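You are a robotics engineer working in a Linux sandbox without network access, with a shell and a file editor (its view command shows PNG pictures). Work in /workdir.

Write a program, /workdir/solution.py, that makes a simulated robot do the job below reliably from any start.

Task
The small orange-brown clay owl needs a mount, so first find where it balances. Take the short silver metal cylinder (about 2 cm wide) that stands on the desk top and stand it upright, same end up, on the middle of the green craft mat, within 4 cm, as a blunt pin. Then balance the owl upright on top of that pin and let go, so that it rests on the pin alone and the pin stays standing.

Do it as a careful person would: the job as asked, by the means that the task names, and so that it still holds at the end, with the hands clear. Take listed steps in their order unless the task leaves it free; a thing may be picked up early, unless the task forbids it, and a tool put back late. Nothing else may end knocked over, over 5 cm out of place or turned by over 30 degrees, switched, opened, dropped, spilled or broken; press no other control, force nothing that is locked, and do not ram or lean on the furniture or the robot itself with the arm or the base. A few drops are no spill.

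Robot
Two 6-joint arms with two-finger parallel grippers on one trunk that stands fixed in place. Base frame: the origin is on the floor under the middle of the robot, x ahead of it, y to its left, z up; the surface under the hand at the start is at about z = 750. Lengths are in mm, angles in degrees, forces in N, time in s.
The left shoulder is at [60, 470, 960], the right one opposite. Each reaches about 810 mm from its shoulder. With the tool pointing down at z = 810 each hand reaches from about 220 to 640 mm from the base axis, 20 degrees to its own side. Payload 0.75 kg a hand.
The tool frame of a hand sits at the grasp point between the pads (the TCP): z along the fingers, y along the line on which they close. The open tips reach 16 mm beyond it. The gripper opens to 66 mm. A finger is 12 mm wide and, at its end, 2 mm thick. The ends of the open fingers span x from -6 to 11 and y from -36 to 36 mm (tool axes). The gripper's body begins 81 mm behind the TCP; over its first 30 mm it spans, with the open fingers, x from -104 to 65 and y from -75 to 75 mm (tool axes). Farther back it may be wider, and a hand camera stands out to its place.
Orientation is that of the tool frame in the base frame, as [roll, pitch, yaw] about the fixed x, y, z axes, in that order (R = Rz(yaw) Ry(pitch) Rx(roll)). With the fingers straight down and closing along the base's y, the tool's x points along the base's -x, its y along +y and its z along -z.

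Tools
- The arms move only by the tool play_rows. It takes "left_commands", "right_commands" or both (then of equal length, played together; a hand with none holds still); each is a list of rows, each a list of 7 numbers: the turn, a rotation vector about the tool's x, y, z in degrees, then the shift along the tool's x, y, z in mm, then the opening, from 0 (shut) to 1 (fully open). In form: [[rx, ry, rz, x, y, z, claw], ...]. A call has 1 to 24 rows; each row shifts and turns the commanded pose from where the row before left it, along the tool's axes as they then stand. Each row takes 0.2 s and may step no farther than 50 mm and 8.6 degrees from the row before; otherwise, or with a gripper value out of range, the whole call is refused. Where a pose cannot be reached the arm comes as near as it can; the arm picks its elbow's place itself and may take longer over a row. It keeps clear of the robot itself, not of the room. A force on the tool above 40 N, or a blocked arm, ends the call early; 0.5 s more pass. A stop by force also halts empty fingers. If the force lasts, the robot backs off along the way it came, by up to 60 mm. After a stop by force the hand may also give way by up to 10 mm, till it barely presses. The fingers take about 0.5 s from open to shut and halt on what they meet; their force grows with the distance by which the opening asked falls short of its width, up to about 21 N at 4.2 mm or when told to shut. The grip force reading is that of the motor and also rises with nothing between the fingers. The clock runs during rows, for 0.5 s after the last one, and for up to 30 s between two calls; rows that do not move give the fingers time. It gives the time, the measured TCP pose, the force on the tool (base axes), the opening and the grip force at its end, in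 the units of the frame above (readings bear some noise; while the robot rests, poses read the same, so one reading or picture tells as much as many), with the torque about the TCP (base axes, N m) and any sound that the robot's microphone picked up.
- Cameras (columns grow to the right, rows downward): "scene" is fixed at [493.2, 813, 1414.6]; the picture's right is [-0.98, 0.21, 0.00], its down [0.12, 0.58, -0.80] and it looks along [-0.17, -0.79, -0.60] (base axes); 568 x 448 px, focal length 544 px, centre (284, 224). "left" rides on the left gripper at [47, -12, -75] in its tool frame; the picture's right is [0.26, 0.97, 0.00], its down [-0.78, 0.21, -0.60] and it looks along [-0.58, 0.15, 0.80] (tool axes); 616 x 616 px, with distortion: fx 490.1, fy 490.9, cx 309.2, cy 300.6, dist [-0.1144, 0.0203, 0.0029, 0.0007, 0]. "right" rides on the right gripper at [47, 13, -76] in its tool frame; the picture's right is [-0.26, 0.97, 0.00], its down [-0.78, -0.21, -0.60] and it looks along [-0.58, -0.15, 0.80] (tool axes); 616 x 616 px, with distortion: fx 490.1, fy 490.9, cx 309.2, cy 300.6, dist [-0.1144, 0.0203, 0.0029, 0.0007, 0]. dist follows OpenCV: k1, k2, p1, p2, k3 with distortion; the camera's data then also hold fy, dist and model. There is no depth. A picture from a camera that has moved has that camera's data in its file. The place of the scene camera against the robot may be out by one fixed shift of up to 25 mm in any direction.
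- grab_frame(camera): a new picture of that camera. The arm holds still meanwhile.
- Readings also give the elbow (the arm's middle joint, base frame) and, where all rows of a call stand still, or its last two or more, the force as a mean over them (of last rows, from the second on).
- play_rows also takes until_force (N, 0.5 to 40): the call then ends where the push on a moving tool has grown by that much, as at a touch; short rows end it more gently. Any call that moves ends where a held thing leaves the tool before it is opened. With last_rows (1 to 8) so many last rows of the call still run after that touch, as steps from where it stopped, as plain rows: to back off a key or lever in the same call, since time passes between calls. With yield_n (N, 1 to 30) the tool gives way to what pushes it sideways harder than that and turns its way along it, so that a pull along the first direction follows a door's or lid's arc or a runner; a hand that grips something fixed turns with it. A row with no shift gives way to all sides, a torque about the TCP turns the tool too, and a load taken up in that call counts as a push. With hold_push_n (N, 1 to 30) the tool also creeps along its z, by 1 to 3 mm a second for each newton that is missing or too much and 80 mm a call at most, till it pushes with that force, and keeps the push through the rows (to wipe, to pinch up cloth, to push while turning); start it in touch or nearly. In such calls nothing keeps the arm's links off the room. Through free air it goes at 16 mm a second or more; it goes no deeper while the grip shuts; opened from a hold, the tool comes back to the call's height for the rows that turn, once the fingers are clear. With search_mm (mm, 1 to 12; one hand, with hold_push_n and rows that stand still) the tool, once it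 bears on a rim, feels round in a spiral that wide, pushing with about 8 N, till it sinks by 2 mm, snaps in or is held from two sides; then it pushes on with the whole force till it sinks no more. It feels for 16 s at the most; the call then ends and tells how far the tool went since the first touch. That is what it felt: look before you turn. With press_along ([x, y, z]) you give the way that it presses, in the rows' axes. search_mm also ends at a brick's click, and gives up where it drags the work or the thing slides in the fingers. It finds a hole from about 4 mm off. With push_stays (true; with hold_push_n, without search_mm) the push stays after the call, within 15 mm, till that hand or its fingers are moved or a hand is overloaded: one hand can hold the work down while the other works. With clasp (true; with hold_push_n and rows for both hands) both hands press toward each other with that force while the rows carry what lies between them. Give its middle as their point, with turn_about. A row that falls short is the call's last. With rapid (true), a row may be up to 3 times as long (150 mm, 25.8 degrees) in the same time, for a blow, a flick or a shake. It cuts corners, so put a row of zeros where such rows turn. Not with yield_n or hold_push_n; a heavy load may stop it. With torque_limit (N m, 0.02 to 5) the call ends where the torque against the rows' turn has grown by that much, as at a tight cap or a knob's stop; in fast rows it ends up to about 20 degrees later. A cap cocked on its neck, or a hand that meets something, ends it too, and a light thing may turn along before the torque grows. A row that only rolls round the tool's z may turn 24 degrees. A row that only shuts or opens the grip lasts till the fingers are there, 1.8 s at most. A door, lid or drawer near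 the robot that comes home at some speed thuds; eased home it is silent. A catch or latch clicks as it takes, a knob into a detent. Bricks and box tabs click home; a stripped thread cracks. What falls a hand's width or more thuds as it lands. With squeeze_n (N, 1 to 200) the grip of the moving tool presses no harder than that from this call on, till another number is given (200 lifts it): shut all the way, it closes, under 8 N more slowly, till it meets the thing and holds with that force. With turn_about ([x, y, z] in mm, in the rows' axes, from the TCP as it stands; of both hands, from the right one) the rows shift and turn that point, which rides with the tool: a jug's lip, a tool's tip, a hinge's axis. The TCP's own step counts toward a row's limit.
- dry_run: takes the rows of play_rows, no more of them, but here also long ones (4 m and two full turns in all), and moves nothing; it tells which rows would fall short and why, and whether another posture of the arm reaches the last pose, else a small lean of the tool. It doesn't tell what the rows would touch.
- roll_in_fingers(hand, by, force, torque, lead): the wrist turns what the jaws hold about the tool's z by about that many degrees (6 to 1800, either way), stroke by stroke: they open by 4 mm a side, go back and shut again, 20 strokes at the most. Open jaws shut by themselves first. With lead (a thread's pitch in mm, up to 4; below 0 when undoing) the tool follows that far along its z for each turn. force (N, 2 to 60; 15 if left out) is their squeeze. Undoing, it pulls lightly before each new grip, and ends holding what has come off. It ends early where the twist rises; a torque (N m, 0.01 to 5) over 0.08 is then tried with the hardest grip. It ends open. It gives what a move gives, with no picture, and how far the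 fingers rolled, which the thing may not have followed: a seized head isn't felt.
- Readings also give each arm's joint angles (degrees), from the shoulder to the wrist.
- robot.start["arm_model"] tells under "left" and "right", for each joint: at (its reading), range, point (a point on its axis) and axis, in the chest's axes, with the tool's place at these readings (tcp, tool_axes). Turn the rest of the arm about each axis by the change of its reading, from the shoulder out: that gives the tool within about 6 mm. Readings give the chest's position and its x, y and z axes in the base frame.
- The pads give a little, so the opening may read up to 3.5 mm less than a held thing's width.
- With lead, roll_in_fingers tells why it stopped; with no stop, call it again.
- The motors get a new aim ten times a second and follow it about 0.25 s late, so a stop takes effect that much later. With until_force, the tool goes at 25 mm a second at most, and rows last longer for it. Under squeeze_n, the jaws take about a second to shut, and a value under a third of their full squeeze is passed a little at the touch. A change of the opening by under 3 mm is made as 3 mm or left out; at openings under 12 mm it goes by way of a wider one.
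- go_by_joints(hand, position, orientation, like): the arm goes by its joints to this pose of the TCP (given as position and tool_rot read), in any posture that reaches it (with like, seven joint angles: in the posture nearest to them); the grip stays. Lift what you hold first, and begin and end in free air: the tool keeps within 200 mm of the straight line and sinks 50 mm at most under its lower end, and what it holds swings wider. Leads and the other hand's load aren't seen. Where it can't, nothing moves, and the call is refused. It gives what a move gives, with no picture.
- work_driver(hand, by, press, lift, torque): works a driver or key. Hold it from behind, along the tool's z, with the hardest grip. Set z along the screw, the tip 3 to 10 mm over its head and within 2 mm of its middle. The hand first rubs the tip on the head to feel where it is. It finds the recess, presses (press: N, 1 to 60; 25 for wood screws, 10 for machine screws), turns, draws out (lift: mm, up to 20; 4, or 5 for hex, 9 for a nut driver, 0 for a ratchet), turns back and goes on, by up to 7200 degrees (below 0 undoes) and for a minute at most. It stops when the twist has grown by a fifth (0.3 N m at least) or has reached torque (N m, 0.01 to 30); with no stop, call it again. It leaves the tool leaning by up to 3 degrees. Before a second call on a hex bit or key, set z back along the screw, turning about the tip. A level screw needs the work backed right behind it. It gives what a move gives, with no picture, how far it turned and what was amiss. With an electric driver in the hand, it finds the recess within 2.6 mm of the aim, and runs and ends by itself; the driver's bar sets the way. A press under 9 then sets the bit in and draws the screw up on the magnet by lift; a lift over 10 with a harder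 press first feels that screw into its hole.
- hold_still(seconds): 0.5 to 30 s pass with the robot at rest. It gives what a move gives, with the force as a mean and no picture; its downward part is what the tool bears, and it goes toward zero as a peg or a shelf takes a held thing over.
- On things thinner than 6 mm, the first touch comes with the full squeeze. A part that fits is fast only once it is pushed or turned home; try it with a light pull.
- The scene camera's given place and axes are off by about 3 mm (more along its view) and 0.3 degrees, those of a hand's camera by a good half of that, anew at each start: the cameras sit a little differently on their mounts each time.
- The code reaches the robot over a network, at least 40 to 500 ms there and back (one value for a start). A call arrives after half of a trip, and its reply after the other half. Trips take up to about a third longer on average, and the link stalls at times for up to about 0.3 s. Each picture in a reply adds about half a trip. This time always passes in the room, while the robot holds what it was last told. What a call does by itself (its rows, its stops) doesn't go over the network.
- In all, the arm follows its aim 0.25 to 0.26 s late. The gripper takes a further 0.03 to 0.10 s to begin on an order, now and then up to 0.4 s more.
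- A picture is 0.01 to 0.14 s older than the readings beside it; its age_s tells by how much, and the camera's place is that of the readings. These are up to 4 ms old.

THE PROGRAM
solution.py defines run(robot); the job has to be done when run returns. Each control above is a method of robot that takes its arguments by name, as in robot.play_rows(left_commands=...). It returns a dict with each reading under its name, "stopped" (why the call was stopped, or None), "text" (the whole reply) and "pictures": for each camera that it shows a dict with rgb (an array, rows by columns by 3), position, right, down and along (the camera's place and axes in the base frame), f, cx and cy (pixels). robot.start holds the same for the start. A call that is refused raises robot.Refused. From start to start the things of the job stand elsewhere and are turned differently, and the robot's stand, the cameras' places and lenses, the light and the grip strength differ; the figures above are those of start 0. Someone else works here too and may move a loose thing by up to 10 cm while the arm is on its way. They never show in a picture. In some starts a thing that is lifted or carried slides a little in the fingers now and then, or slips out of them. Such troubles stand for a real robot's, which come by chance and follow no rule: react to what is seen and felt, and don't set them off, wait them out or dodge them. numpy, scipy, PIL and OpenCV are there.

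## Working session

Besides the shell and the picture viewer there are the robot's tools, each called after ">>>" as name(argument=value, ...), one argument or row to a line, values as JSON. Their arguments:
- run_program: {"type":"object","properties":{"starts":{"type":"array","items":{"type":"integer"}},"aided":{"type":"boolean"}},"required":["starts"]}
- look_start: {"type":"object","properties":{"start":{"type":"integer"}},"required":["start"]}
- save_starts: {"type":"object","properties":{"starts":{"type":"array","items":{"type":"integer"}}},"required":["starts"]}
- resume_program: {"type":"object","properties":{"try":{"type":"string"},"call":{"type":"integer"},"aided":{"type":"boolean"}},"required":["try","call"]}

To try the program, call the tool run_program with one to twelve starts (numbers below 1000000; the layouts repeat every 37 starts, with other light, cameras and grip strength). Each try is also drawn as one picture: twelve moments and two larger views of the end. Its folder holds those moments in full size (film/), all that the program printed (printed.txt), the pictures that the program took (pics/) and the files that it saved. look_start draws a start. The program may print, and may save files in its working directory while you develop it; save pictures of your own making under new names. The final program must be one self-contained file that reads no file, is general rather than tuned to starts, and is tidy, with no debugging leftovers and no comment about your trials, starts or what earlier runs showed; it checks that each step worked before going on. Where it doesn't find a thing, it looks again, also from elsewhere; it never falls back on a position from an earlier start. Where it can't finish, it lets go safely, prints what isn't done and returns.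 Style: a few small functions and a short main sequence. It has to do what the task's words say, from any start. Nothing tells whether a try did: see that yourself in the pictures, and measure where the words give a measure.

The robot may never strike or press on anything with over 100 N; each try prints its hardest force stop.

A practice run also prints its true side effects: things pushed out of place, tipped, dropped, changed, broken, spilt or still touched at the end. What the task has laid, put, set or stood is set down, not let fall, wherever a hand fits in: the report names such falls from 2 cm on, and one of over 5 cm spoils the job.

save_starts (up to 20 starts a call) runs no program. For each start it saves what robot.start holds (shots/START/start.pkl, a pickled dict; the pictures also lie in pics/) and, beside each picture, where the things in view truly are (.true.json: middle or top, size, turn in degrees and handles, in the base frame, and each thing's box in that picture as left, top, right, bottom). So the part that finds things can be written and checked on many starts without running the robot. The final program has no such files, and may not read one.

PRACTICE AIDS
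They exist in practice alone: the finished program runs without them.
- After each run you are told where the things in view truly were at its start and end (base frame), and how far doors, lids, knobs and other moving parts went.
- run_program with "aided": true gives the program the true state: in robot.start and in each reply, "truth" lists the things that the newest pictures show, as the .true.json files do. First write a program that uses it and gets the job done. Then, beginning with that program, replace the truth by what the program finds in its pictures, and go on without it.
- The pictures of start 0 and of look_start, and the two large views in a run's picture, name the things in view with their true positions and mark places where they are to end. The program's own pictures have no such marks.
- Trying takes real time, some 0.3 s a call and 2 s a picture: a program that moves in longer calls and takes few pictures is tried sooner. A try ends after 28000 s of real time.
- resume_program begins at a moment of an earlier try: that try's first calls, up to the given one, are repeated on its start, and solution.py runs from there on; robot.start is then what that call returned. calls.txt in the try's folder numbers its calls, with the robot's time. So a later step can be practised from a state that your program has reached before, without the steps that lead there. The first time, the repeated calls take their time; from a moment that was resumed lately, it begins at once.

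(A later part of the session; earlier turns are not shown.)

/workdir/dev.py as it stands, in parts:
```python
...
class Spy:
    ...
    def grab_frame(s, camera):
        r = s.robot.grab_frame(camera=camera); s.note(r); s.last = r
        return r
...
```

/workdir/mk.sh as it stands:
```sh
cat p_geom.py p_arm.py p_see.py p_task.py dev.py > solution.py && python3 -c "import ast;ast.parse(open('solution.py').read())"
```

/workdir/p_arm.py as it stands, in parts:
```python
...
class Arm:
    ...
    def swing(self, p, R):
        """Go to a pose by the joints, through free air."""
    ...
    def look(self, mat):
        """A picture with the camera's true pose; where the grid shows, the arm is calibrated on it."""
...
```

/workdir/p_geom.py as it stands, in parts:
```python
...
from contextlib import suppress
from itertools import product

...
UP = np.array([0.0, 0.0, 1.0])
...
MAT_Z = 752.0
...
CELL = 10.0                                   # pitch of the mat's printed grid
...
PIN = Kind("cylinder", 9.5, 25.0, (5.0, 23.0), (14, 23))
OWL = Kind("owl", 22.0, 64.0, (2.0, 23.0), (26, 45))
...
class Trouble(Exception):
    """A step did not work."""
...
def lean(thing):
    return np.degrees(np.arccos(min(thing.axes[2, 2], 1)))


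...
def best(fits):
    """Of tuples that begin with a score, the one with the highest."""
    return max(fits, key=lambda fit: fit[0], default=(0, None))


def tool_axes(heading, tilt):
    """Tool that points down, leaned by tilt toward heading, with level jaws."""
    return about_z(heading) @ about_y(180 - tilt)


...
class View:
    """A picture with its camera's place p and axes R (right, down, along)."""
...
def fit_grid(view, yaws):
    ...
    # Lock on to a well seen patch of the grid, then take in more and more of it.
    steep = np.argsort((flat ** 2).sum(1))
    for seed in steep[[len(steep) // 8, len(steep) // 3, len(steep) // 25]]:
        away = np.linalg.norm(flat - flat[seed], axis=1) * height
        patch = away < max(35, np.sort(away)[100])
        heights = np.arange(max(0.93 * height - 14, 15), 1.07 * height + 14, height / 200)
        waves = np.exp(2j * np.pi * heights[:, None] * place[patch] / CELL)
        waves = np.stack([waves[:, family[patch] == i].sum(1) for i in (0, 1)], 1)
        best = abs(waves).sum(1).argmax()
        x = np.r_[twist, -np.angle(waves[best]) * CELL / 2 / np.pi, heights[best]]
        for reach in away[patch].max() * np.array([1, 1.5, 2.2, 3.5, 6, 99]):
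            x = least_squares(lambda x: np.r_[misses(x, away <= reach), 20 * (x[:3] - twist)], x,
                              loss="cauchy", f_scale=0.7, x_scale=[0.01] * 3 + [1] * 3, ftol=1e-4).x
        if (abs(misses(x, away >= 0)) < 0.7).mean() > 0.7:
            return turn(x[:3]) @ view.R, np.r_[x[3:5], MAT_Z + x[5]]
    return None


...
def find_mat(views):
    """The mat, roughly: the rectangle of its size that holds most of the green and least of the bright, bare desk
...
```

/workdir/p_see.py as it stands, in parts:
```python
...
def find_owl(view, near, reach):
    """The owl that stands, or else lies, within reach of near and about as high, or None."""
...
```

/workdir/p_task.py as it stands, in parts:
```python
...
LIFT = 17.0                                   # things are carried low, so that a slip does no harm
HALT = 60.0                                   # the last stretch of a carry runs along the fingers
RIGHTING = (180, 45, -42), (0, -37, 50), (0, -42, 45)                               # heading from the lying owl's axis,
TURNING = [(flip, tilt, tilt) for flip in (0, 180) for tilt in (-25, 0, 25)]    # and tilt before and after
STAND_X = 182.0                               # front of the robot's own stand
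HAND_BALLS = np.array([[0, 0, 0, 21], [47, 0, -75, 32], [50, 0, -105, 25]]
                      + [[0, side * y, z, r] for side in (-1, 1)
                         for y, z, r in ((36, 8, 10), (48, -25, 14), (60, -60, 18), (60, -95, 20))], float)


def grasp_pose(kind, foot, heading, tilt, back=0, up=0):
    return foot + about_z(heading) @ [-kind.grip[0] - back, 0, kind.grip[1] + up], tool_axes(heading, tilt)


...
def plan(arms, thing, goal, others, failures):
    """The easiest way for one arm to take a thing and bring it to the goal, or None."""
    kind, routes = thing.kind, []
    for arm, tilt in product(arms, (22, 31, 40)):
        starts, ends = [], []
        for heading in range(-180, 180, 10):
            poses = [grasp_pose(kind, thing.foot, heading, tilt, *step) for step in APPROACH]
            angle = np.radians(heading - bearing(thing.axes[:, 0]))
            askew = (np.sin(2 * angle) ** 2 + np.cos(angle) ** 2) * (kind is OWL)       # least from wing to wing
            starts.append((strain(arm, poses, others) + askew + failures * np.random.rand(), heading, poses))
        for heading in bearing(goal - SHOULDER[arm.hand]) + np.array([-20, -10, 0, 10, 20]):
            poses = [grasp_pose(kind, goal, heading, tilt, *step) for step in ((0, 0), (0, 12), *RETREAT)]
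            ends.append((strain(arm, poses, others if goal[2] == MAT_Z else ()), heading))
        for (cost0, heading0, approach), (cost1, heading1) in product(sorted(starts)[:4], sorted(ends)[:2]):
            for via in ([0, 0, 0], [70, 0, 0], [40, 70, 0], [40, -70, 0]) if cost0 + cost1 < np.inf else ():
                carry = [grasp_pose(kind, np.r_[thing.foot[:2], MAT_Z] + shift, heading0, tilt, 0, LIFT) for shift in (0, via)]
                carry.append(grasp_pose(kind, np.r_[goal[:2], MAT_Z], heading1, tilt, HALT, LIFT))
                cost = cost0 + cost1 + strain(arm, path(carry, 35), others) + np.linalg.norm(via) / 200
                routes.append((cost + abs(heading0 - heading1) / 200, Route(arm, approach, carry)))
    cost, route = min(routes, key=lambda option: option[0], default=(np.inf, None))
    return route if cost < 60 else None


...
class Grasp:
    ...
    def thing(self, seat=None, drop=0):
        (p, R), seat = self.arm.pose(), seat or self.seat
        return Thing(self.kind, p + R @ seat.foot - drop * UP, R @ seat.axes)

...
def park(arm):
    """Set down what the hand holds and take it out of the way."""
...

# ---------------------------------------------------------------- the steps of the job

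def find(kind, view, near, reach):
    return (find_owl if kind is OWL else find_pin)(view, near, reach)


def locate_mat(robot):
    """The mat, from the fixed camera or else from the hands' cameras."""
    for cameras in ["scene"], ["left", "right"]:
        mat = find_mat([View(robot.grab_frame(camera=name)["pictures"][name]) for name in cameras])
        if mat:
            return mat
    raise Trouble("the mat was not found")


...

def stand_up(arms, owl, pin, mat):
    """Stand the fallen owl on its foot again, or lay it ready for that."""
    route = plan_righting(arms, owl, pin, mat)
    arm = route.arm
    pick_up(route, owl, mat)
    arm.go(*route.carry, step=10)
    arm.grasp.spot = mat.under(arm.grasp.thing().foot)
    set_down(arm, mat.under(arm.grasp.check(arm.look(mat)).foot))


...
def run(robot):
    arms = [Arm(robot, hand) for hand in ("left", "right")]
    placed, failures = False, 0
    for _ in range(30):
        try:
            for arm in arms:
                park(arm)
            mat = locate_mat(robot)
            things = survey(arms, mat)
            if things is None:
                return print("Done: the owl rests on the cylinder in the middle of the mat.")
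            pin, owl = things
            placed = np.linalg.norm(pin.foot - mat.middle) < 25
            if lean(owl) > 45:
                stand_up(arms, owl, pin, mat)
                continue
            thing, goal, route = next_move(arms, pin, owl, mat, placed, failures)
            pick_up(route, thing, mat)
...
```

```bash
cd /workdir && python3 - <<'EOF'
s=open('p_task.py').read()
old=s[s.index('def locate_mat(robot):'):s.index('def stand_up(')]
new='''def overview(arms, mat, ahead, aside, heading):
    """The view from above of each hand that gets to this lookout."""
    views = []
    for arm in arms:
        with suppress(Trouble):
            arm.swing(mat.middle + [ahead, aside * arm.side, 248], tool_axes(-heading * arm.side, 0))
            views.append(arm.look(mat))
        park(arm)
    return views


def locate_mat(robot, arms):
    """The mat, once both hands have seen its grid and its edges where they are expected, and these two views."""
    def view_of(camera):
        return View(robot.grab_frame(camera=camera)["pictures"][camera])

    mat = find_mat([view_of("scene")]) or find_mat([view_of("left"), view_of("right")])
    for _ in range(3):
        views = overview(arms, mat, *LOOKOUTS[0]) if mat else []
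        expected, mat = mat, find_mat(views) if views else None
        if mat and np.linalg.norm(mat.middle - expected.middle) < 20 and all(arm.fixes for arm in arms):
            return expected, views
    raise Trouble("the mat was not found")


def survey(arms, mat, first_views):
    """The pin and the owl, or None once the owl is on the pin. What is not found is looked for from other places."""
    found = {}
    for views in chain([first_views], (overview(arms, mat, *lookout) for lookout in LOOKOUTS[1:])):
        raised = [owl for view in views if (owl := find_owl(view, mat.middle + PIN.height * UP, 30))]
        if len(raised) == 2 and lean(raised[0]) < 10 and np.linalg.norm(raised[0].foot - raised[1].foot) < 15:
            return None
        for kind in PIN, OWL:
            seen = [(view, find(kind, view, mat.middle - [150, 0, 1], 400)) for view in views]
            seen = [(-np.linalg.norm(thing.foot - view.p), thing) for view, thing in seen if thing]
            if seen:
                found[kind] = best(seen)[1]
        if len(found) == 2:
            return found[PIN], found[OWL]
    raise Trouble("no owl was found" if PIN in found else "no upright cylinder was found")


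'''
s=s.replace(old,new)
s=s.replace('''            mat = locate_mat(robot)
            things = survey(arms, mat)
''','''            mat, views = locate_mat(robot, arms)
            things = survey(arms, mat, views)
''')
s=s.replace('''# ---------------------------------------------------------------- the steps of the job

''','''# ---------------------------------------------------------------- the steps of the job

# Places to look from: ahead and aside of the mat's middle, and the hand's heading.
LOOKOUTS = (-235, 310, 88), (-200, 200, 95), (-170, 260, 55), (-200, 60, 100)


''')
s=s.replace('''RIGHTING = (180, 45, -42), (0, -37, 50), (0, -42, 45)                               # heading from the lying owl's axis,
TURNING = [(flip, tilt, tilt) for flip in (0, 180) for tilt in (-25, 0, 25)]    # and tilt before and after
STAND_X = 182.0                               # front of the robot's own stand
''','''STAND_X = 182.0                               # front of the robot's own stand

# Grips on a lying owl: the heading from its axis, and the tilt before and after the swing.
RIGHTING = (180, 45, -42), (0, -37, 50), (0, -42, 45)
TURNING = [(flip, tilt, tilt) for flip in (0, 180) for tilt in (-25, 0, 25)]

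# The hand's shape as balls in the tool frame: x, y, z and radius.
''')
s=s.replace('''                carry = [grasp_pose(kind, np.r_[thing.foot[:2], MAT_Z] + shift, heading0, tilt, 0, LIFT) for shift in (0, via)]
''','''                start = np.r_[thing.foot[:2], MAT_Z]
                carry = [grasp_pose(kind, start + shift, heading0, tilt, 0, LIFT) for shift in (0, via)]
''')
open('p_task.py','w').write(s)
s=open('p_geom.py').read()
s=s.replace('from itertools import product','from itertools import chain, product')
s=s.replace('''        best = abs(waves).sum(1).argmax()
        x = np.r_[twist, -np.angle(waves[best]) * CELL / 2 / np.pi, heights[best]]''','''        peak = abs(waves).sum(1).argmax()
        x = np.r_[twist, -np.angle(waves[peak]) * CELL / 2 / np.pi, heights[peak]]''')
open('p_geom.py','w').write(s)
EOF
python3 --version; sh mk.sh; awk 'length>120{print FILENAME": "FNR": "length}' p_geom.py p_arm.py p_see.py p_task.py
```

```text
Python 3.13.15
```

>>> run_program(
  starts=[49,256,257,205,264,41,45,48,50,52,54,55],
  aided=true,
)

```text
start 49: the program ran to its end; ended at 137 s after 142 calls; force stops 0; side effects: none; picture: runs/035_start49/film.png
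truly, at the start (base frame, mm): shaft coupler middle [243.0, 86.0, 762.0], turned 119.0 degrees; green craft mat middle [545.0, 22.0, 751.0], turned -90.0 degrees; clay owl middle [278.0, -75.0, 778.0], turned 23.0 degrees; computer mouse middle [365.0, -328.0, 765.0], turned -96.0 degrees; motor mount middle [399.0, 340.0, 758.0], turned -90.0 degrees; filament tube middle [556.0, -394.0, 1097.0]
truly, at the end (base frame, mm): shaft coupler middle [541.0, 20.0, 764.0], turned -145.0 degrees; green craft mat middle [545.0, 22.0, 751.0], turned -90.0 degrees; clay owl middle [541.0, 19.0, 805.0], turned -31.0 degrees; filament tube middle [556.0, -394.0, 1097.0]; computer mouse middle [365.0, -328.0, 765.0], turned -96.0 degrees; motor mount middle [399.0, 340.0, 758.0], turned -90.0 degrees; short black lead middle [289.0, -586.0, 752.0]; laptop lid middle [390.0, 620.0, 774.0], turned to -0.0 degrees (shut 0.0, open 115.0); desk printer gantry middle [591.0, -554.0, 896.0], slid to -0.0 (shut 0.0, open 240.0); black build plate middle [530.0, -599.0, 854.0], turned -90.0 degrees; desk printer bed middle [538.0, -596.0, 846.0], slid to 0.0 (shut 0.0, open 110.0)
truly, parts that move: laptop lid turns from 0 (shut) to 115 (open) degrees: -0 at the start, -0 to -0 on the way, -0 at the end; desk printer gantry slides from 0 (shut) to 240 (open) mm: -0 at the start, -0 to -0 on the way, -0 at the end; desk printer bed slides from 0 (shut) to 110 (open) mm: 0 at the start, 0 to 0 on the way, 0 at the end; belt tension knob turns from 0 (shut) to 360 (open) degrees: 0 at the start, 0 to 0 on the way, 0 at the end; desk printer print head slides from 0 (shut) to 140 (open) mm: 0 at the start, 0 to 0 on the way, 0 at the end; green organiser box right clip turns from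 0 (shut) to 80 (open) degrees: 0 at the start, 0 to 0 on the way, 0 at the end; green organiser box left clip turns from 0 (shut) to 80 (open) degrees: 0 at the start, 0 to 0 on the way, 0 at the end; green organiser box lid turns from 0 (shut) to 110 (open) degrees: -0 at the start, -0 to -0 on the way, -0 at the end
Done: the owl rests on the cylinder in the middle of the mat.

start 256: the program ran to its end; ended at 196 s after 200 calls; force stops 0; side effects: none; picture: runs/035_start256/film.png
truly, at the start (base frame, mm): shaft coupler middle [215.0, 63.0, 762.0], turned 30.0 degrees; green craft mat middle [495.0, 72.0, 751.0], turned -90.0 degrees; clay owl middle [238.0, -30.0, 778.0], turned 75.0 degrees; computer mouse middle [315.0, -278.0, 765.0], turned -96.0 degrees; motor mount middle [349.0, 390.0, 758.0], turned -90.0 degrees; orange test lead middle [694.0, -210.0, 753.0]
truly, at the end (base frame, mm): shaft coupler middle [486.0, 70.0, 764.0], turned 125.0 degrees; green craft mat middle [495.0, 72.0, 751.0], turned -90.0 degrees; clay owl middle [486.0, 70.0, 805.0], turned 123.0 degrees; filament tube middle [506.0, -344.0, 1097.0]; computer mouse middle [315.0, -278.0, 765.0], turned -96.0 degrees; desk printer print head middle [487.0, -504.0, 924.0], slid to 0.0 (shut 0.0, open 140.0); motor mount middle [349.0, 390.0, 758.0], turned -90.0 degrees; desk printer gantry middle [541.0, -504.0, 896.0], slid to -0.0 (shut 0.0, open 240.0); black build plate middle [480.0, -549.0, 854.0], turned -90.0 degrees; short black lead middle [239.0, -536.0, 752.0]; desk printer bed middle [488.0, -547.0, 846.0], slid to 0.0 (shut 0.0, open 110.0); feeder tube middle [655.0, -285.0, 1129.0]; laptop lid middle [340.0, 670.0, 774.0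], turned to -0.0 degrees (shut 0.0, open 115.0)
truly, parts that move: desk printer gantry slides from 0 (shut) to 240 (open) mm: -0 at the start, -0 to -0 on the way, -0 at the end; desk printer bed slides from 0 (shut) to 110 (open) mm: 0 at the start, 0 to 0 on the way, 0 at the end; laptop lid turns from 0 (shut) to 115 (open) degrees: -0 at the start, -0 to -0 on the way, -0 at the end; belt tension knob turns from 0 (shut) to 360 (open) degrees: 0 at the start, 0 to 0 on the way, 0 at the end; desk printer print head slides from 0 (shut) to 140 (open) mm: 0 at the start, 0 to 0 on the way, 0 at the end; green organiser box left clip turns from 0 (shut) to 80 (open) degrees: 0 at the start, 0 to 0 on the way, 0 at the end; blue spring clamp jaw turns from 0 (shut) to 38 (open) degrees: -0 at the start, -0 to -0 on the way, -0 at the end; green organiser box lid turns from 0 (shut) to 110 (open) degrees: -0 at the start, -0 to -0 on the way, -0 at the end
Trouble: the owl has slid in the fingers
Trouble: the owl has slid in the fingers
Done: the owl rests on the cylinder in the middle of the mat.

start 257: the program ran to its end; ended at 198 s after 139 calls; force stops 0; side effects: none; picture: runs/035_start257/film.png
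truly, at the start (base frame, mm): shaft coupler middle [263.0, 100.0, 762.0], turned 134.0 degrees; green craft mat middle [495.0, 72.0, 751.0], turned -90.0 degrees; clay owl middle [277.0, -85.0, 778.0], turned 149.0 degrees; motor mount middle [349.0, 390.0, 758.0], turned -90.0 degrees; filament tube middle [506.0, -344.0, 1097.0]; computer mouse middle [315.0, -278.0, 765.0], turned -96.0 degrees; feeder tube middle [655.0, -285.0, 1129.0]
truly, at the end (base frame, mm): shaft coupler middle [491.0, 69.0, 764.0], turned -148.0 degrees; green craft mat middle [495.0, 72.0, 751.0], turned -90.0 degrees; clay owl middle [491.0, 68.0, 805.0], turned -157.0 degrees; filament tube middle [506.0, -344.0, 1097.0]; computer mouse middle [315.0, -278.0, 765.0], turned -96.0 degrees; desk printer print head middle [487.0, -504.0, 924.0], slid to 0.0 (shut 0.0, open 140.0); motor mount middle [349.0, 390.0, 758.0], turned -90.0 degrees; desk printer gantry middle [541.0, -504.0, 896.0], slid to -0.0 (shut 0.0, open 240.0); black build plate middle [480.0, -549.0, 854.0], turned -90.0 degrees; short black lead middle [239.0, -536.0, 752.0]; desk printer bed middle [488.0, -547.0, 846.0], slid to 0.0 (shut 0.0, open 110.0); feeder tube middle [655.0, -285.0, 1129.0]; laptop lid middle [340.0, 670.0, 774.0], turned to -0.0 degrees (shut 0.0, open 115.0)
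truly, parts that move: desk printer gantry slides from 0 (shut) to 240 (open) mm: -0 at the start, -0 to -0 on the way, -0 at the end; desk printer bed slides from 0 (shut) to 110 (open) mm: 0 at the start, 0 to 0 on the way, 0 at the end; laptop lid turns from 0 (shut) to 115 (open) degrees: -0 at the start, -0 to -0 on the way, -0 at the end; belt tension knob turns from 0 (shut) to 360 (open) degrees: 0 at the start, 0 to 0 on the way, 0 at the end; desk printer print head slides from 0 (shut) to 140 (open) mm: 0 at the start, 0 to 0 on the way, 0 at the end; green organiser box left clip turns from 0 (shut) to 80 (open) degrees: 0 at the start, 0 to 0 on the way, 0 at the end; blue spring clamp jaw turns from 0 (shut) to 38 (open) degrees: -0 at the start, -0 to -0 on the way, -0 at the end; green organiser box lid turns from 0 (shut) to 110 (open) degrees: -0 at the start, -0 to -0 on the way, -0 at the end
Done: the owl rests on the cylinder in the middle of the mat.

start 205: the program ran to its end; ended at 156 s after 158 calls; force stops 0; side effects: none; picture: runs/035_start205/film.png
truly, at the start (base frame, mm): shaft coupler middle [227.0, 159.0, 762.0], turned 136.0 degrees; green craft mat middle [495.0, 122.0, 751.0], turned -90.0 degrees; clay owl middle [230.0, -108.0, 778.0], turned 144.0 degrees; computer mouse middle [315.0, -228.0, 765.0], turned -96.0 degrees; filament tube middle [506.0, -294.0, 1097.0]; feeder tube middle [655.0, -235.0, 1129.0]; usb stick middle [550.0, 680.0, 803.0], turned -90.0 degrees; usb cable middle [694.0, 474.0, 753.0]; usb hub middle [550.0, 680.0, 765.0], turned -90.0 degrees; desk printer print head middle [487.0, -454.0, 924.0], slid to 0.0 (shut 0.0, open 140.0); orange test lead middle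 [694.0, -160.0, 753.0]; laptop lid middle [340.0, 720.0, 774.0], turned to -0.0 degrees (shut 0.0, open 115.0); laptop middle [340.0, 720.0, 758.0], turned -90.0 degrees
truly, at the end (base frame, mm): shaft coupler middle [488.0, 120.0, 764.0], turned -122.0 degrees; green craft mat middle [495.0, 122.0, 751.0], turned -90.0 degrees; clay owl middle [489.0, 119.0, 805.0], turned -134.0 degrees; filament tube middle [506.0, -294.0, 1097.0]; desk printer print head middle [487.0, -454.0, 924.0], slid to 0.0 (shut 0.0, open 140.0); belt tension knob middle [255.0, -487.0, 800.0], turned to 0.0 degrees (shut 0.0, open 360.0); computer mouse middle [315.0, -228.0, 765.0], turned -96.0 degrees; short black lead middle [239.0, -486.0, 752.0]; motor mount middle [349.0, 440.0, 758.0], turned -90.0 degrees; black build plate middle [480.0, -499.0, 854.0], turned -90.0 degrees; desk printer gantry middle [541.0, -454.0, 896.0], slid to -0.0 (shut 0.0, open 240.0); desk printer bed middle [488.0, -496.0, 846.0], slid to 0.0 (shut 0.0, open 110.0); feeder tube middle [655.0, -235.0, 1129.0]
truly, parts that move: desk printer print head slides from 0 (shut) to 140 (open) mm: 0 at the start, 0 to 0 on the way, 0 at the end; laptop lid turns from 0 (shut) to 115 (open) degrees: -0 at the start, -0 to -0 on the way, -0 at the end; desk printer gantry slides from 0 (shut) to 240 (open) mm: -0 at the start, -0 to -0 on the way, -0 at the end; desk printer bed slides from 0 (shut) to 110 (open) mm: 0 at the start, 0 to 0 on the way, 0 at the end; belt tension knob turns from 0 (shut) to 360 (open) degrees: 0 at the start, 0 to 0 on the way, 0 at the end; desk printer print button slides from 0 (shut) to 3 (open) mm: -0 at the start, -0 to -0 on the way, -0 at the end; green organiser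 box right clip turns from 0 (shut) to 80 (open) degrees: 0 at the start, 0 to 0 on the way, 0 at the end; green organiser box left clip turns from 0 (shut) to 80 (open) degrees: 0 at the start, 0 to 0 on the way, 0 at the end
Done: the owl rests on the cylinder in the middle of the mat.

start 264: the program ran to its end; ended at 283 s after 207 calls; force stops 0; side effects: none; picture: runs/035_start264/film.png
truly, at the start (base frame, mm): shaft coupler middle [286.0, 226.0, 762.0], turned 59.0 degrees; green craft mat middle [495.0, 72.0, 751.0], turned -90.0 degrees; clay owl middle [244.0, -127.0, 778.0], turned 114.0 degrees; motor mount middle [349.0, 390.0, 758.0], turned -90.0 degrees; computer mouse middle [315.0, -278.0, 765.0], turned -96.0 degrees; filament tube middle [506.0, -344.0, 1097.0]; laptop lid middle [340.0, 670.0, 774.0], turned to -0.0 degrees (shut 0.0, open 115.0); usb stick middle [550.0, 630.0, 803.0], turned -90.0 degrees; laptop middle [340.0, 670.0, 758.0], turned -90.0 degrees; usb hub middle [550.0, 630.0, 765.0], turned -90.0 degrees; usb cable middle [694.0, 424.0, 753.0]; feeder tube middle [655.0, -285.0, 1129.0]; orange test lead middle [694.0, -210.0, 753.0]
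truly, at the end (base frame, mm): shaft coupler middle [202.0, 275.0, 762.0], turned 59.0 degrees; green craft mat middle [495.0, 72.0, 751.0], turned -90.0 degrees; clay owl middle [391.0, -9.0, 780.0], turned 31.0 degrees; filament tube middle [506.0, -344.0, 1097.0]; desk printer print head middle [487.0, -504.0, 924.0], slid to 0.0 (shut 0.0, open 140.0); computer mouse middle [315.0, -278.0, 765.0], turned -96.0 degrees; motor mount middle [349.0, 390.0, 758.0], turned -90.0 degrees; desk printer gantry middle [541.0, -504.0, 896.0], slid to -0.0 (shut 0.0, open 240.0); short black lead middle [239.0, -536.0, 752.0]; black build plate middle [480.0, -549.0, 854.0], turned -90.0 degrees; desk printer bed middle [488.0, -547.0, 846.0], slid to 0.0 (shut 0.0, open 110.0); feeder tube middle [655.0, -285.0, 1129.0]
truly, parts that move: laptop lid turns from 0 (shut) to 115 (open) degrees: -0 at the start, -0 to -0 on the way, -0 at the end; desk printer gantry slides from 0 (shut) to 240 (open) mm: -0 at the start, -0 to -0 on the way, -0 at the end; desk printer bed slides from 0 (shut) to 110 (open) mm: 0 at the start, 0 to 0 on the way, 0 at the end; belt tension knob turns from 0 (shut) to 360 (open) degrees: 0 at the start, 0 to 0 on the way, 0 at the end; desk printer print head slides from 0 (shut) to 140 (open) mm: 0 at the start, 0 to 0 on the way, 0 at the end
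Trouble: the cylinder is not where it was
Trouble: no hand can bring the cylinder there
Trouble: no hand can bring the cylinder there
Trouble: no hand can bring the cylinder there
Trouble: no hand can bring the cylinder there
Trouble: no hand can bring the cylinder there
Trouble: no hand can bring the cylinder there
Trouble: no hand can bring the cylinder there
Trouble: no hand can bring the cylinder there
Trouble: no hand can bring the cylinder there
Trouble: no hand can bring the cylinder there
Trouble: no hand can bring the cylinder there
Trouble: no hand can bring the cylinder there
Trouble: no hand can bring the cylinder there
Trouble: no hand can bring the cylinder there
Not done: the owl is not on the cylinder, which is not on the middle of the mat.

start 41: the program ran to its end; ended at 394 s after 352 calls; force stops 0; side effects: none; picture: runs/035_start41/film.png
truly, at the start (base frame, mm): shaft coupler middle [303.0, 169.0, 762.0], turned 1.0 degrees; green craft mat middle [545.0, 22.0, 751.0], turned -90.0 degrees; clay owl middle [332.0, -144.0, 778.0], turned 110.0 degrees; motor mount middle [399.0, 340.0, 758.0], turned -90.0 degrees; computer mouse middle [365.0, -328.0, 765.0], turned -96.0 degrees; filament tube middle [556.0, -394.0, 1097.0]; feeder tube middle [705.0, -335.0, 1129.0]
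truly, at the end (base frame, mm): shaft coupler middle [536.0, 22.0, 764.0], turned 102.0 degrees; green craft mat middle [545.0, 22.0, 751.0], turned -90.0 degrees; clay owl middle [537.0, 22.0, 805.0], turned -144.0 degrees; filament tube middle [556.0, -394.0, 1097.0]; computer mouse middle [365.0, -328.0, 765.0], turned -96.0 degrees; motor mount middle [399.0, 340.0, 758.0], turned -90.0 degrees; desk printer print head middle [537.0, -554.0, 924.0], slid to 0.0 (shut 0.0, open 140.0); short black lead middle [289.0, -586.0, 752.0]; laptop lid middle [390.0, 620.0, 774.0], turned to -0.0 degrees (shut 0.0, open 115.0); desk printer gantry middle [591.0, -554.0, 896.0], slid to -0.0 (shut 0.0, open 240.0); black build plate middle [530.0, -599.0, 854.0], turned -90.0 degrees; desk printer bed middle [538.0, -597.0, 846.0], slid to 0.0 (shut 0.0, open 110.0); feeder tube middle [705.0, -335.0, 1129.0]
truly, parts that move: laptop lid turns from 0 (shut) to 115 (open) degrees: -0 at the start, -0 to -0 on the way, -0 at the end; desk printer print head slides from 0 (shut) to 140 (open) mm: 0 at the start, 0 to 0 on the way, 0 at the end; desk printer gantry slides from 0 (shut) to 240 (open) mm: -0 at the start, -0 to -0 on the way, -0 at the end; desk printer bed slides from 0 (shut) to 110 (open) mm: 0 at the start, 0 to 0 on the way, 0 at the end; belt tension knob turns from 0 (shut) to 360 (open) degrees: 0 at the start, 0 to 0 on the way, 0 at the end; green organiser box left clip turns from 0 (shut) to 80 (open) degrees: 0 at the start, 0 to 0 on the way, 0 at the end; green organiser box right clip turns from 0 (shut) to 80 (open) degrees: 0 at the start, 0 to 0 on the way, 0 at the end; green organiser box lid turns from 0 (shut) to 110 (open) degrees: -0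 at the start, -0 to -0 on the way, -0 at the end
Trouble: the owl is not where it was
Trouble: the owl has slid in the fingers
Trouble: the owl is not where it was
Trouble: the owl is not where it was
Trouble: the owl is not where it was
Trouble: the owl is not where it was
Trouble: the owl has slid in the fingers
Done: the owl rests on the cylinder in the middle of the mat.

start 45: the program ran to its end; ended at 160 s after 140 calls; force stops 0; side effects: none; picture: runs/035_start45/film.png
truly, at the start (base frame, mm): shaft coupler middle [376.0, 156.0, 762.0], turned 13.0 degrees; green craft mat middle [595.0, 22.0, 751.0], turned -90.0 degrees; clay owl middle [340.0, -165.0, 778.0], turned 131.0 degrees; motor mount middle [449.0, 340.0, 758.0], turned -90.0 degrees; computer mouse middle [415.0, -328.0, 765.0], turned -96.0 degrees; filament tube middle [606.0, -394.0, 1097.0]
truly, at the end (base frame, mm): shaft coupler middle [587.0, 20.0, 764.0], turned 74.0 degrees; green craft mat middle [595.0, 22.0, 751.0], turned -90.0 degrees; clay owl middle [586.0, 20.0, 805.0], turned 152.0 degrees; computer mouse middle [415.0, -328.0, 765.0], turned -96.0 degrees; filament tube middle [606.0, -394.0, 1097.0]; belt tension knob middle [355.0, -587.0, 800.0], turned to 0.0 degrees (shut 0.0, open 360.0); motor mount middle [449.0, 340.0, 758.0], turned -90.0 degrees; short black lead middle [339.0, -586.0, 752.0]; desk printer print head middle [587.0, -554.0, 924.0], slid to 0.0 (shut 0.0, open 140.0)
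truly, parts that move: desk printer print head slides from 0 (shut) to 140 (open) mm: 0 at the start, 0 to 0 on the way, 0 at the end; laptop lid turns from 0 (shut) to 115 (open) degrees: -0 at the start, -0 to -0 on the way, -0 at the end; desk printer gantry slides from 0 (shut) to 240 (open) mm: -0 at the start, -0 to -0 on the way, -0 at the end; desk printer bed slides from 0 (shut) to 110 (open) mm: 0 at the start, 0 to 0 on the way, 0 at the end; belt tension knob turns from 0 (shut) to 360 (open) degrees: 0 at the start, 0 to 0 on the way, 0 at the end; green organiser box left clip turns from 0 (shut) to 80 (open) degrees: 0 at the start, 0 to 0 on the way, 0 at the end; blue spring clamp jaw turns from 0 (shut) to 38 (open) degrees: -0 at the start, -0 to -0 on the way, -0 at the end; green organiser box right clip turns from 0 (shut) to 80 (open) degrees: 0 at the start, 0 to 0 on the way, 0 at the end
Done: the owl rests on the cylinder in the middle of the mat.

start 48: the program ran to its end; ended at 271 s after 248 calls; force stops 0; side effects: none; picture: runs/035_start48/film.png
truly, at the start (base frame, mm): shaft coupler middle [341.0, 106.0, 762.0], turned 154.0 degrees; green craft mat middle [595.0, 22.0, 751.0], turned -90.0 degrees; clay owl middle [347.0, -149.0, 778.0], turned -68.0 degrees; computer mouse middle [415.0, -328.0, 765.0], turned -96.0 degrees; filament tube middle [606.0, -394.0, 1097.0]; motor mount middle [449.0, 340.0, 758.0], turned -90.0 degrees
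truly, at the end (base frame, mm): shaft coupler middle [590.0, 20.0, 764.0], turned -107.0 degrees; green craft mat middle [595.0, 22.0, 751.0], turned -90.0 degrees; clay owl middle [591.0, 18.0, 805.0], turned -57.0 degrees; computer mouse middle [415.0, -328.0, 765.0], turned -96.0 degrees; filament tube middle [606.0, -394.0, 1097.0]; motor mount middle [449.0, 340.0, 758.0], turned -90.0 degrees; belt tension knob middle [355.0, -587.0, 800.0], turned to 0.0 degrees (shut 0.0, open 360.0); short black lead middle [339.0, -586.0, 752.0]; desk printer print head middle [587.0, -554.0, 924.0], slid to 0.0 (shut 0.0, open 140.0)
truly, parts that move: belt tension knob turns from 0 (shut) to 360 (open) degrees: 0 at the start, 0 to 0 on the way, 0 at the end; desk printer print head slides from 0 (shut) to 140 (open) mm: 0 at the start, 0 to 0 on the way, 0 at the end; laptop lid turns from 0 (shut) to 115 (open) degrees: -0 at the start, -0 to -0 on the way, -0 at the end; desk printer gantry slides from 0 (shut) to 240 (open) mm: -0 at the start, -0 to -0 on the way, -0 at the end; desk printer bed slides from 0 (shut) to 110 (open) mm: 0 at the start, 0 to 0 on the way, 0 at the end; green organiser box right clip turns from 0 (shut) to 80 (open) degrees: 0 at the start, 0 to 0 on the way, 0 at the end; green organiser box left clip turns from 0 (shut) to 80 (open) degrees: 0 at the start, 0 to 0 on the way, 0 at the end; green organiser box lid turns from 0 (shut) to 110 (open) degrees: -0 at the start, -0 to -0 on the way, -0 at the end
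Trouble: the owl has slid in the fingers
Trouble: the owl has slid in the fingers
Trouble: the owl has slid in the fingers
Done: the owl rests on the cylinder in the middle of the mat.

start 50: the program ran to its end; ended at 218 s after 183 calls; force stops 0; side effects: none; picture: runs/035_start50/film.png
truly, at the start (base frame, mm): shaft coupler middle [285.0, 147.0, 762.0], turned -78.0 degrees; green craft mat middle [545.0, 22.0, 751.0], turned -90.0 degrees; clay owl middle [268.0, 35.0, 778.0], turned 169.0 degrees; motor mount middle [399.0, 340.0, 758.0], turned -90.0 degrees; computer mouse middle [365.0, -328.0, 765.0], turned -96.0 degrees; filament tube middle [556.0, -394.0, 1097.0]
truly, at the end (base frame, mm): shaft coupler middle [536.0, 22.0, 764.0], turned 36.0 degrees; green craft mat middle [545.0, 22.0, 751.0], turned -90.0 degrees; clay owl middle [538.0, 22.0, 805.0], turned -107.0 degrees; filament tube middle [556.0, -394.0, 1097.0]; computer mouse middle [365.0, -328.0, 765.0], turned -96.0 degrees; motor mount middle [399.0, 340.0, 758.0], turned -90.0 degrees; belt tension knob middle [305.0, -587.0, 800.0], turned to 0.0 degrees (shut 0.0, open 360.0); desk printer print head middle [537.0, -554.0, 924.0], slid to 0.0 (shut 0.0, open 140.0); short black lead middle [289.0, -586.0, 752.0]; laptop lid middle [390.0, 620.0, 774.0], turned to -0.0 degrees (shut 0.0, open 115.0); print head cable middle [596.0, -597.0, 1103.0]; desk printer gantry middle [591.0, -554.0, 896.0], slid to -0.0 (shut 0.0, open 240.0); black build plate middle [530.0, -599.0, 854.0], turned -90.0 degrees; desk printer bed middle [538.0, -597.0, 846.0], slid to 0.0 (shut 0.0, open 110.0)
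truly, parts that move: laptop lid turns from 0 (shut) to 115 (open) degrees: -0 at the start, -0 to -0 on the way, -0 at the end; belt tension knob turns from 0 (shut) to 360 (open) degrees: 0 at the start, 0 to 0 on the way, 0 at the end; desk printer print head slides from 0 (shut) to 140 (open) mm: 0 at the start, 0 to 0 on the way, 0 at the end; desk printer gantry slides from 0 (shut) to 240 (open) mm: -0 at the start, -0 to -0 on the way, -0 at the end; desk printer bed slides from 0 (shut) to 110 (open) mm: 0 at the start, 0 to 0 on the way, 0 at the end; green organiser box left clip turns from 0 (shut) to 80 (open) degrees: 0 at the start, 0 to 0 on the way, 0 at the end; green organiser box right clip turns from 0 (shut) to 80 (open) degrees: 0 at the start, 0 to 0 on the way, 0 at the end; green organiser box lid turns from 0 (shut) to 110 (open) degrees: -0 at the start, -0 to -0 on the way, -0 at the end
Trouble: the cylinder is not where it was
Done: the owl rests on the cylinder in the middle of the mat.

start 52: the program ran to its end; ended at 153 s after 162 calls; force stops 0; side effects: none; picture: runs/035_start52/film.png
truly, at the start (base frame, mm): shaft coupler middle [253.0, 86.0, 762.0], turned 53.0 degrees; green craft mat middle [495.0, -28.0, 751.0], turned -90.0 degrees; clay owl middle [235.0, -35.0, 778.0], turned 51.0 degrees; motor mount middle [349.0, 290.0, 758.0], turned -90.0 degrees; computer mouse middle [315.0, -378.0, 765.0], turned -96.0 degrees; filament tube middle [506.0, -444.0, 1097.0]; laptop lid middle [340.0, 570.0, 774.0], turned to -0.0 degrees (shut 0.0, open 115.0); laptop middle [340.0, 570.0, 758.0], turned -90.0 degrees; usb hub middle [550.0, 530.0, 765.0], turned -90.0 degrees; usb cable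 middle [694.0, 324.0, 753.0]
truly, at the end (base frame, mm): shaft coupler middle [486.0, -29.0, 764.0], turned 124.0 degrees; green craft mat middle [495.0, -28.0, 751.0], turned -90.0 degrees; clay owl middle [487.0, -29.0, 805.0], turned -34.0 degrees; filament tube middle [506.0, -444.0, 1097.0]; computer mouse middle [315.0, -378.0, 765.0], turned -96.0 degrees; motor mount middle [349.0, 290.0, 758.0], turned -90.0 degrees; desk printer print head middle [487.0, -604.0, 924.0], slid to 0.0 (shut 0.0, open 140.0); laptop lid middle [340.0, 570.0, 774.0], turned to -0.0 degrees (shut 0.0, open 115.0); belt tension knob middle [255.0, -637.0, 800.0], turned to 0.0 degrees (shut 0.0, open 360.0); feeder tube middle [655.0, -385.0, 1129.0]; short black lead middle [239.0, -636.0, 752.0]; desk printer gantry middle [541.0, -604.0, 896.0], slid to -0.0 (shut 0.0, open 240.0)
truly, parts that move: laptop lid turns from 0 (shut) to 115 (open) degrees: -0 at the start, -0 to -0 on the way, -0 at the end; desk printer print head slides from 0 (shut) to 140 (open) mm: 0 at the start, 0 to 0 on the way, 0 at the end; belt tension knob turns from 0 (shut) to 360 (open) degrees: 0 at the start, 0 to 0 on the way, 0 at the end; desk printer gantry slides from 0 (shut) to 240 (open) mm: -0 at the start, -0 to -0 on the way, -0 at the end; desk printer bed slides from 0 (shut) to 110 (open) mm: 0 at the start, 0 to 0 on the way, 0 at the end; green organiser box left clip turns from 0 (shut) to 80 (open) degrees: 0 at the start, 0 to 0 on the way, 0 at the end; green organiser box right clip turns from 0 (shut) to 80 (open) degrees: 0 at the start, 0 to 0 on the way, 0 at the end; green organiser box lid turns from 0 (shut) to 110 (open) degrees: -0 at the start, -0 to -0 on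 the way, -0 at the end
Trouble: the cylinder is not where it was
Done: the owl rests on the cylinder in the middle of the mat.

start 54: the program ran to its end; ended at 220 s after 164 calls; force stops 0; side effects: none; picture: runs/035_start54/film.png
truly, at the start (base frame, mm): shaft coupler middle [227.0, 93.0, 762.0], turned 169.0 degrees; green craft mat middle [495.0, 22.0, 751.0], turned -90.0 degrees; clay owl middle [213.0, -145.0, 778.0], turned -140.0 degrees; filament tube middle [506.0, -394.0, 1097.0]; computer mouse middle [315.0, -328.0, 765.0], turned -96.0 degrees; motor mount middle [349.0, 340.0, 758.0], turned -90.0 degrees
truly, at the end (base frame, mm): shaft coupler middle [485.0, 23.0, 764.0], turned -99.0 degrees; green craft mat middle [495.0, 22.0, 751.0], turned -90.0 degrees; clay owl middle [488.0, 24.0, 805.0], turned 106.0 degrees; filament tube middle [506.0, -394.0, 1097.0]; computer mouse middle [315.0, -328.0, 765.0], turned -96.0 degrees; motor mount middle [349.0, 340.0, 758.0], turned -90.0 degrees; desk printer print head middle [487.0, -554.0, 924.0], slid to 0.0 (shut 0.0, open 140.0); short black lead middle [239.0, -586.0, 752.0]; desk printer gantry middle [541.0, -554.0, 896.0], slid to -0.0 (shut 0.0, open 240.0); black build plate middle [480.0, -599.0, 854.0], turned -90.0 degrees; desk printer bed middle [488.0, -596.0, 846.0], slid to 0.0 (shut 0.0, open 110.0); feeder tube middle [655.0, -335.0, 1129.0]; laptop lid middle [340.0, 620.0, 774.0], turned to -0.0 degrees (shut 0.0, open 115.0); laptop middle [340.0, 620.0, 758.0], turned -90.0 degrees
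truly, parts that move: laptop lid turns from 0 (shut) to 115 (open) degrees: -0 at the start, -0 to -0 on the way, -0 at the end; desk printer gantry slides from 0 (shut) to 240 (open) mm: -0 at the start, -0 to -0 on the way, -0 at the end; desk printer bed slides from 0 (shut) to 110 (open) mm: 0 at the start, 0 to 0 on the way, 0 at the end; belt tension knob turns from 0 (shut) to 360 (open) degrees: 0 at the start, 0 to 0 on the way, 0 at the end; desk printer print head slides from 0 (shut) to 140 (open) mm: 0 at the start, 0 to 0 on the way, 0 at the end; green organiser box left clip turns from 0 (shut) to 80 (open) degrees: 0 at the start, 0 to 0 on the way, 0 at the end; blue spring clamp jaw turns from 0 (shut) to 38 (open) degrees: -0 at the start, -0 to -0 on the way, -0 at the end; green organiser box right clip turns from 0 (shut) to 80 (open) degrees: 0 at the start, 0 to 0 on the way, 0 at the end
Done: the owl rests on the cylinder in the middle of the mat.

start 55: the program ran to its end; ended at 163 s after 144 calls; force stops 0; side effects: none; picture: runs/035_start55/film.png
truly, at the start (base frame, mm): shaft coupler middle [247.0, 86.0, 762.0], turned -147.0 degrees; green craft mat middle [545.0, -78.0, 751.0], turned -90.0 degrees; clay owl middle [320.0, -329.0, 778.0], turned -171.0 degrees; filament tube middle [556.0, -494.0, 1097.0]; computer mouse middle [365.0, -428.0, 765.0], turned -96.0 degrees; motor mount middle [399.0, 240.0, 758.0], turned -90.0 degrees; feeder tube middle [705.0, -435.0, 1129.0]
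truly, at the end (base frame, mm): shaft coupler middle [537.0, -78.0, 764.0], turned 134.0 degrees; green craft mat middle [545.0, -78.0, 751.0], turned -90.0 degrees; clay owl middle [536.0, -77.0, 805.0], turned 138.0 degrees; computer mouse middle [365.0, -428.0, 765.0], turned -96.0 degrees; filament tube middle [556.0, -494.0, 1097.0]; motor mount middle [399.0, 240.0, 758.0], turned -90.0 degrees; laptop lid middle [390.0, 520.0, 774.0], turned to -0.0 degrees (shut 0.0, open 115.0); laptop middle [390.0, 520.0, 758.0], turned -90.0 degrees; desk printer print head middle [537.0, -654.0, 924.0], slid to 0.0 (shut 0.0, open 140.0)
truly, parts that move: laptop lid turns from 0 (shut) to 115 (open) degrees: -0 at the start, -0 to -0 on the way, -0 at the end; desk printer print head slides from 0 (shut) to 140 (open) mm: 0 at the start, 0 to 0 on the way, 0 at the end; belt tension knob turns from 0 (shut) to 360 (open) degrees: 0 at the start, 0 to 0 on the way, 0 at the end; desk printer gantry slides from 0 (shut) to 240 (open) mm: -0 at the start, -0 to -0 on the way, -0 at the end; desk printer bed slides from 0 (shut) to 110 (open) mm: 0 at the start, 0 to 0 on the way, 0 at the end; green organiser box right clip turns from 0 (shut) to 80 (open) degrees: 0 at the start, 0 to 0 on the way, 0 at the end; green organiser box left clip turns from 0 (shut) to 80 (open) degrees: 0 at the start, 0 to 0 on the way, 0 at the end; green organiser box lid turns from 0 (shut) to 110 (open) degrees: -0 at the start, -0 to -0 on the way, -0 at the end
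Done: the owl rests on the cylinder in the middle of the mat.
```

```bash
cd /workdir && cut -c1-170 runs/035_start264/say.txt | head -30; echo; grep -vE ' go ' runs/035_start41/say.txt | cut -c1-150 | sed -n '25,130p' | grep -E 'plan|TROUBLE|find owl|held owl' ; cat t_cov.py
```

```text
look 0 l grid [ 0.1  0.   0.   0.6  1.5 -2.8] [ 5.1 -0.9 -0.6] {'coupler': ([286.0, 226.0, 762.0], 0), 'owl': ([244.0, -127.0, 778.0], 0)}
look 1 r grid [-0.1 -0.  -0.   1.  -0.7  2.3] [-1.3 -2.5  2.4] {'coupler': ([286.0, 226.0, 762.0], 0), 'owl': ([244.0, -127.0, 778.0], 0)}
  find cylinder 1.11 ('err', array([0.6, 0.8, 1.5]))
  find cylinder 0.95 ('err', array([ 0.4, -1.6,  1.6]))
  find owl 0.79 ('err', array([0.7, 4.1, 1.4]))
  find owl 0.92 ('err', array([ 0.7, -0.5,  1.6]))
plan cylinder [276.6 234.8 751. ] left tilt 22 heading -130 -63 via [0. 0. 0.]
look 2 l grid [-0.   0.   0.   0.6  1.5 -3. ] [ 5.5 -0.1 -0.4] {'coupler': ([286.0, 226.0, 762.0], 0), 'owl': ([244.0, -127.0, 778.0], 0)}
  find cylinder 1.36 ('err', array([0.4, 0.4, 0.5]))
    18.7 l go [321.4 288.  818. ] err [-0.1  0.8 -1. ] F [3.0, -0.3, 6.8] w 66.0
look 3 l grid [-0.1  0.   0.   0.6  1.5 -3.1] [5.9 0.6 0.2] {'coupler': ([286.0, 226.0, 762.0], 0), 'owl': ([244.0, -127.0, 778.0], 0)}
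  find cylinder 1.36 ('err', array([0.7, 0.4, 0.5]))
    21.4 l go [297.9 259.6 785. ] err [0.9 0.7 0.2] F [2.8, -1.0, 6.1] w 66.0
look 4 l grid [-0.1  0.1  0.1  0.6  1.5 -3.1] [ 6.1  1.1 -0.2] {'coupler': ([202.0, 275.0, 762.0], 0), 'owl': ([244.0, -127.0, 778.0], 0)}
  find cylinder 0.03 None
TROUBLE the cylinder is not where it was
    26.9 l go [337.1 306.9 894.4] err [ 1.1 -0.9  1.5] F [-0.6, -1.6, -10.4] w 66.0
look 5 l grid [-0.1  0.1  0.1  0.6  1.5 -3.1] [ 5.  -0.3 -0.1] {'coupler': ([202.0, 275.0, 762.0], 0), 'owl': ([244.0, -127.0, 778.0], 0)}
look 6 r grid [-0.1 -0.  -0.   1.  -0.7  2.3] [-1.2 -2.4  2.2] {'coupler': ([202.0, 275.0, 762.0], 0), 'owl': ([244.0, -127.0, 778.0], 0)}
  find cylinder 1.16 ('err', array([0.8, 0.5, 1.5]))
  find cylinder 1.10 ('err', array([ 0.9, -2.4,  1.7]))
  find owl 0.80 ('err', array([1. , 3.9, 1.3]))
  find owl 0.91 ('err', array([ 0.6, -0.6,  1.7]))
plan none
plan none
plan owl [ 234.6 -119.6  751.2] right tilt 22 heading 160 75 via [0. 0. 0.]
look 7 r grid [ 0.  -0.  -0.   1.  -0.7  2.4] [ 0.6 -3.2  2.2] {'coupler': ([202.0, 275.0, 762.0], 0), 'owl': ([244.0, -127.0, 778.0], 0)}
  find owl 0.80 ('err', array([ 1.3, -0. ,  0.8]))
    46.3 r go [ 298.3 -142.   818.3] err [ 1.6 -0.7 -1.7] F [4.4, 3.1, 3.5] w 66.0
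look 8 r grid [ 0.  -0.  -0.   1.  -0.7  2.4] [ 0.6 -2.7  2.4] {'coupler': ([202.0, 275.0, 762.0], 0), 'owl': ([244.0, -127.0, 778.0], 0)}

  find owl 0.87 ('err', array([1. , 1.2, 0.9]))
  find owl 0.91 ('err', array([ 0.7, -0.7,  1.1]))
plan owl [ 322.7 -146.7  750.6] left tilt 31 heading -80 -64 via [0. 0. 0.]
  find owl 0.93 ('err', array([0.8, 0.6, 0.1]))
  find owl 0.00 None
TROUBLE the owl is not where it was
  find owl 0.79 ('err', array([0.8, 4.9, 1.8]))
  find owl 0.77 ('err', array([ 0.1, -1.9,  1.3]))
plan righting [272.  -67.5 769. ] -92 right (-92, -42) (-47, 45) [ 90.  -44.4   0. ]
  find owl 0.80 ('err', array([ 0.4, -0.6,  0.9]))
  find owl 0.85 ('err', array([ 0.9, -0.8,  1.6]))
  find owl 0.87 ('err', array([ 0.7, -0.8,  1. ]))
  held owl w 38.4 slid [ 0.9 -0.1 -1.9] foot z 10.7 lean 6 sc 0.85 ('err', array([0.7, 0.1, 0.1]), 7)
  find owl 0.84 ('err', array([ 1.2, -3.1, -1. ]))
  find owl 0.89 ('err', array([ 1.1,  0.1, -0.7]))
plan owl [ 362.1 -141.9  750.8] right tilt 40 heading 140 66 via [0. 0. 0.]
  find owl 0.96 ('err', array([ 0.7,  0.4, -0.4]))
  find owl 1.00 ('err', array([ 0.8,  0.2, -0.1]))
  find owl 0.89 ('err', array([ 1.3, -0.2,  0.8]))
  held owl w 38.8 slid [1.3 0.8 0.2] foot z 15.3 lean 3 sc 0.96 ('err', array([ 1. , -0.1,  0.7]), 0)
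  held owl w 38.8 slid [ 1.4  0.7 -0.3] foot z 17.6 lean 3 sc 0.92 ('err', array([0.4, 0.7, 0. ]), 0)
  held owl w 38.8 slid [1.8 0.5 0.2] foot z 16.5 lean 1 sc 1.01 ('err', array([ 1.5,  0.2, -0. ]), 0)
  held owl w 38.8 slid [ 1.7 -0.   0. ] foot z 16.1 lean 1 sc 0.89 ('err', array([0.7, 0.1, 0.6]), 0)
TROUBLE the owl has slid in the fingers
  held owl w 36.6 slid [  1.2  -1.  -16. ] foot z 1.0 lean 2 sc 0.92 ('err', array([ 1.2, -0.1,  0.5]), 2)
  find owl 0.77 ('err', array([ 2.2, -3.3, -1.3]))
  find owl 0.90 ('err', array([ 1.2,  1.4, -1. ]))
plan owl [424.2 -95.6 750.5] left tilt 31 heading -60 -24 via [0. 0. 0.]
  find owl 0.94 ('err', array([ 1.2,  0.1, -0.7]))
  find owl 0.96 ('err', array([ 1.1,  0.1, -0.3]))
  find owl 0.00 None
TROUBLE the owl is not where it was
  find owl 0.78 ('err', array([ 1.6, -3.4, -1.3]))
  find owl 0.91 ('err', array([ 1.1,  1.2, -0.9]))
plan owl [424.1 -95.8 750.6] left tilt 31 heading -60 -24 via [0. 0. 0.]
  find owl 0.93 ('err', array([ 1.1,  0.2, -0.5]))
  find owl 0.95 ('err', array([ 1.1,  0.1, -0.3]))
  find owl 0.00 None
TROUBLE the owl is not where it was
  find owl 0.79 ('err', array([ 1.8, -3. , -1.3]))
  find owl 0.91 ('err', array([ 1.2,  1.4, -1.1]))
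plan owl [424.3 -95.6 750.4] left tilt 31 heading -50 -24 via [0. 0. 0.]
  find owl 0.92 ('err', array([ 1. ,  0.4, -0.2]))
  find owl 0.96 ('err', array([0.8, 0.6, 0. ]))
  find owl 0.00 None
TROUBLE the owl is not where it was
for _f in ('p_geom.py','p_arm.py','p_see.py','p_task.py'): exec(open(_f).read())
import pickle,time
class R_: start=pickle.load(open('shots/0/start.pkl','rb'))
arms=[Arm(R_,h) for h in('left','right')]
for mm in ([545,22],[595,-28]):
  mat=Mat(np.array(mm,float),0); pin=Thing(PIN,mat.middle,np.eye(3)); T=0
  for x in (230,280,330,400,480):
    print('x',x,end=': ')
    for y in (50,-100,-250):
        s=''
        for b in range(0,360,30):
            R=about_z(b+90)@turn([np.pi/2,0,0]); owl=Thing(OWL,np.array([x,y,766.])-24*R[:,2],R); t=time.time()
            try:
                r=plan_righting(arms,owl,pin,mat); c=r.arm.hand[0]; s+=c.upper() if abs(r.carry[0][1][2,0]-r.carry[-1][1][2,0])>0.1 else c
            except Trouble: s+='.'
            T=max(T,time.time()-t)
        print(s,end='  ')
    print('%.1f'%T)
```

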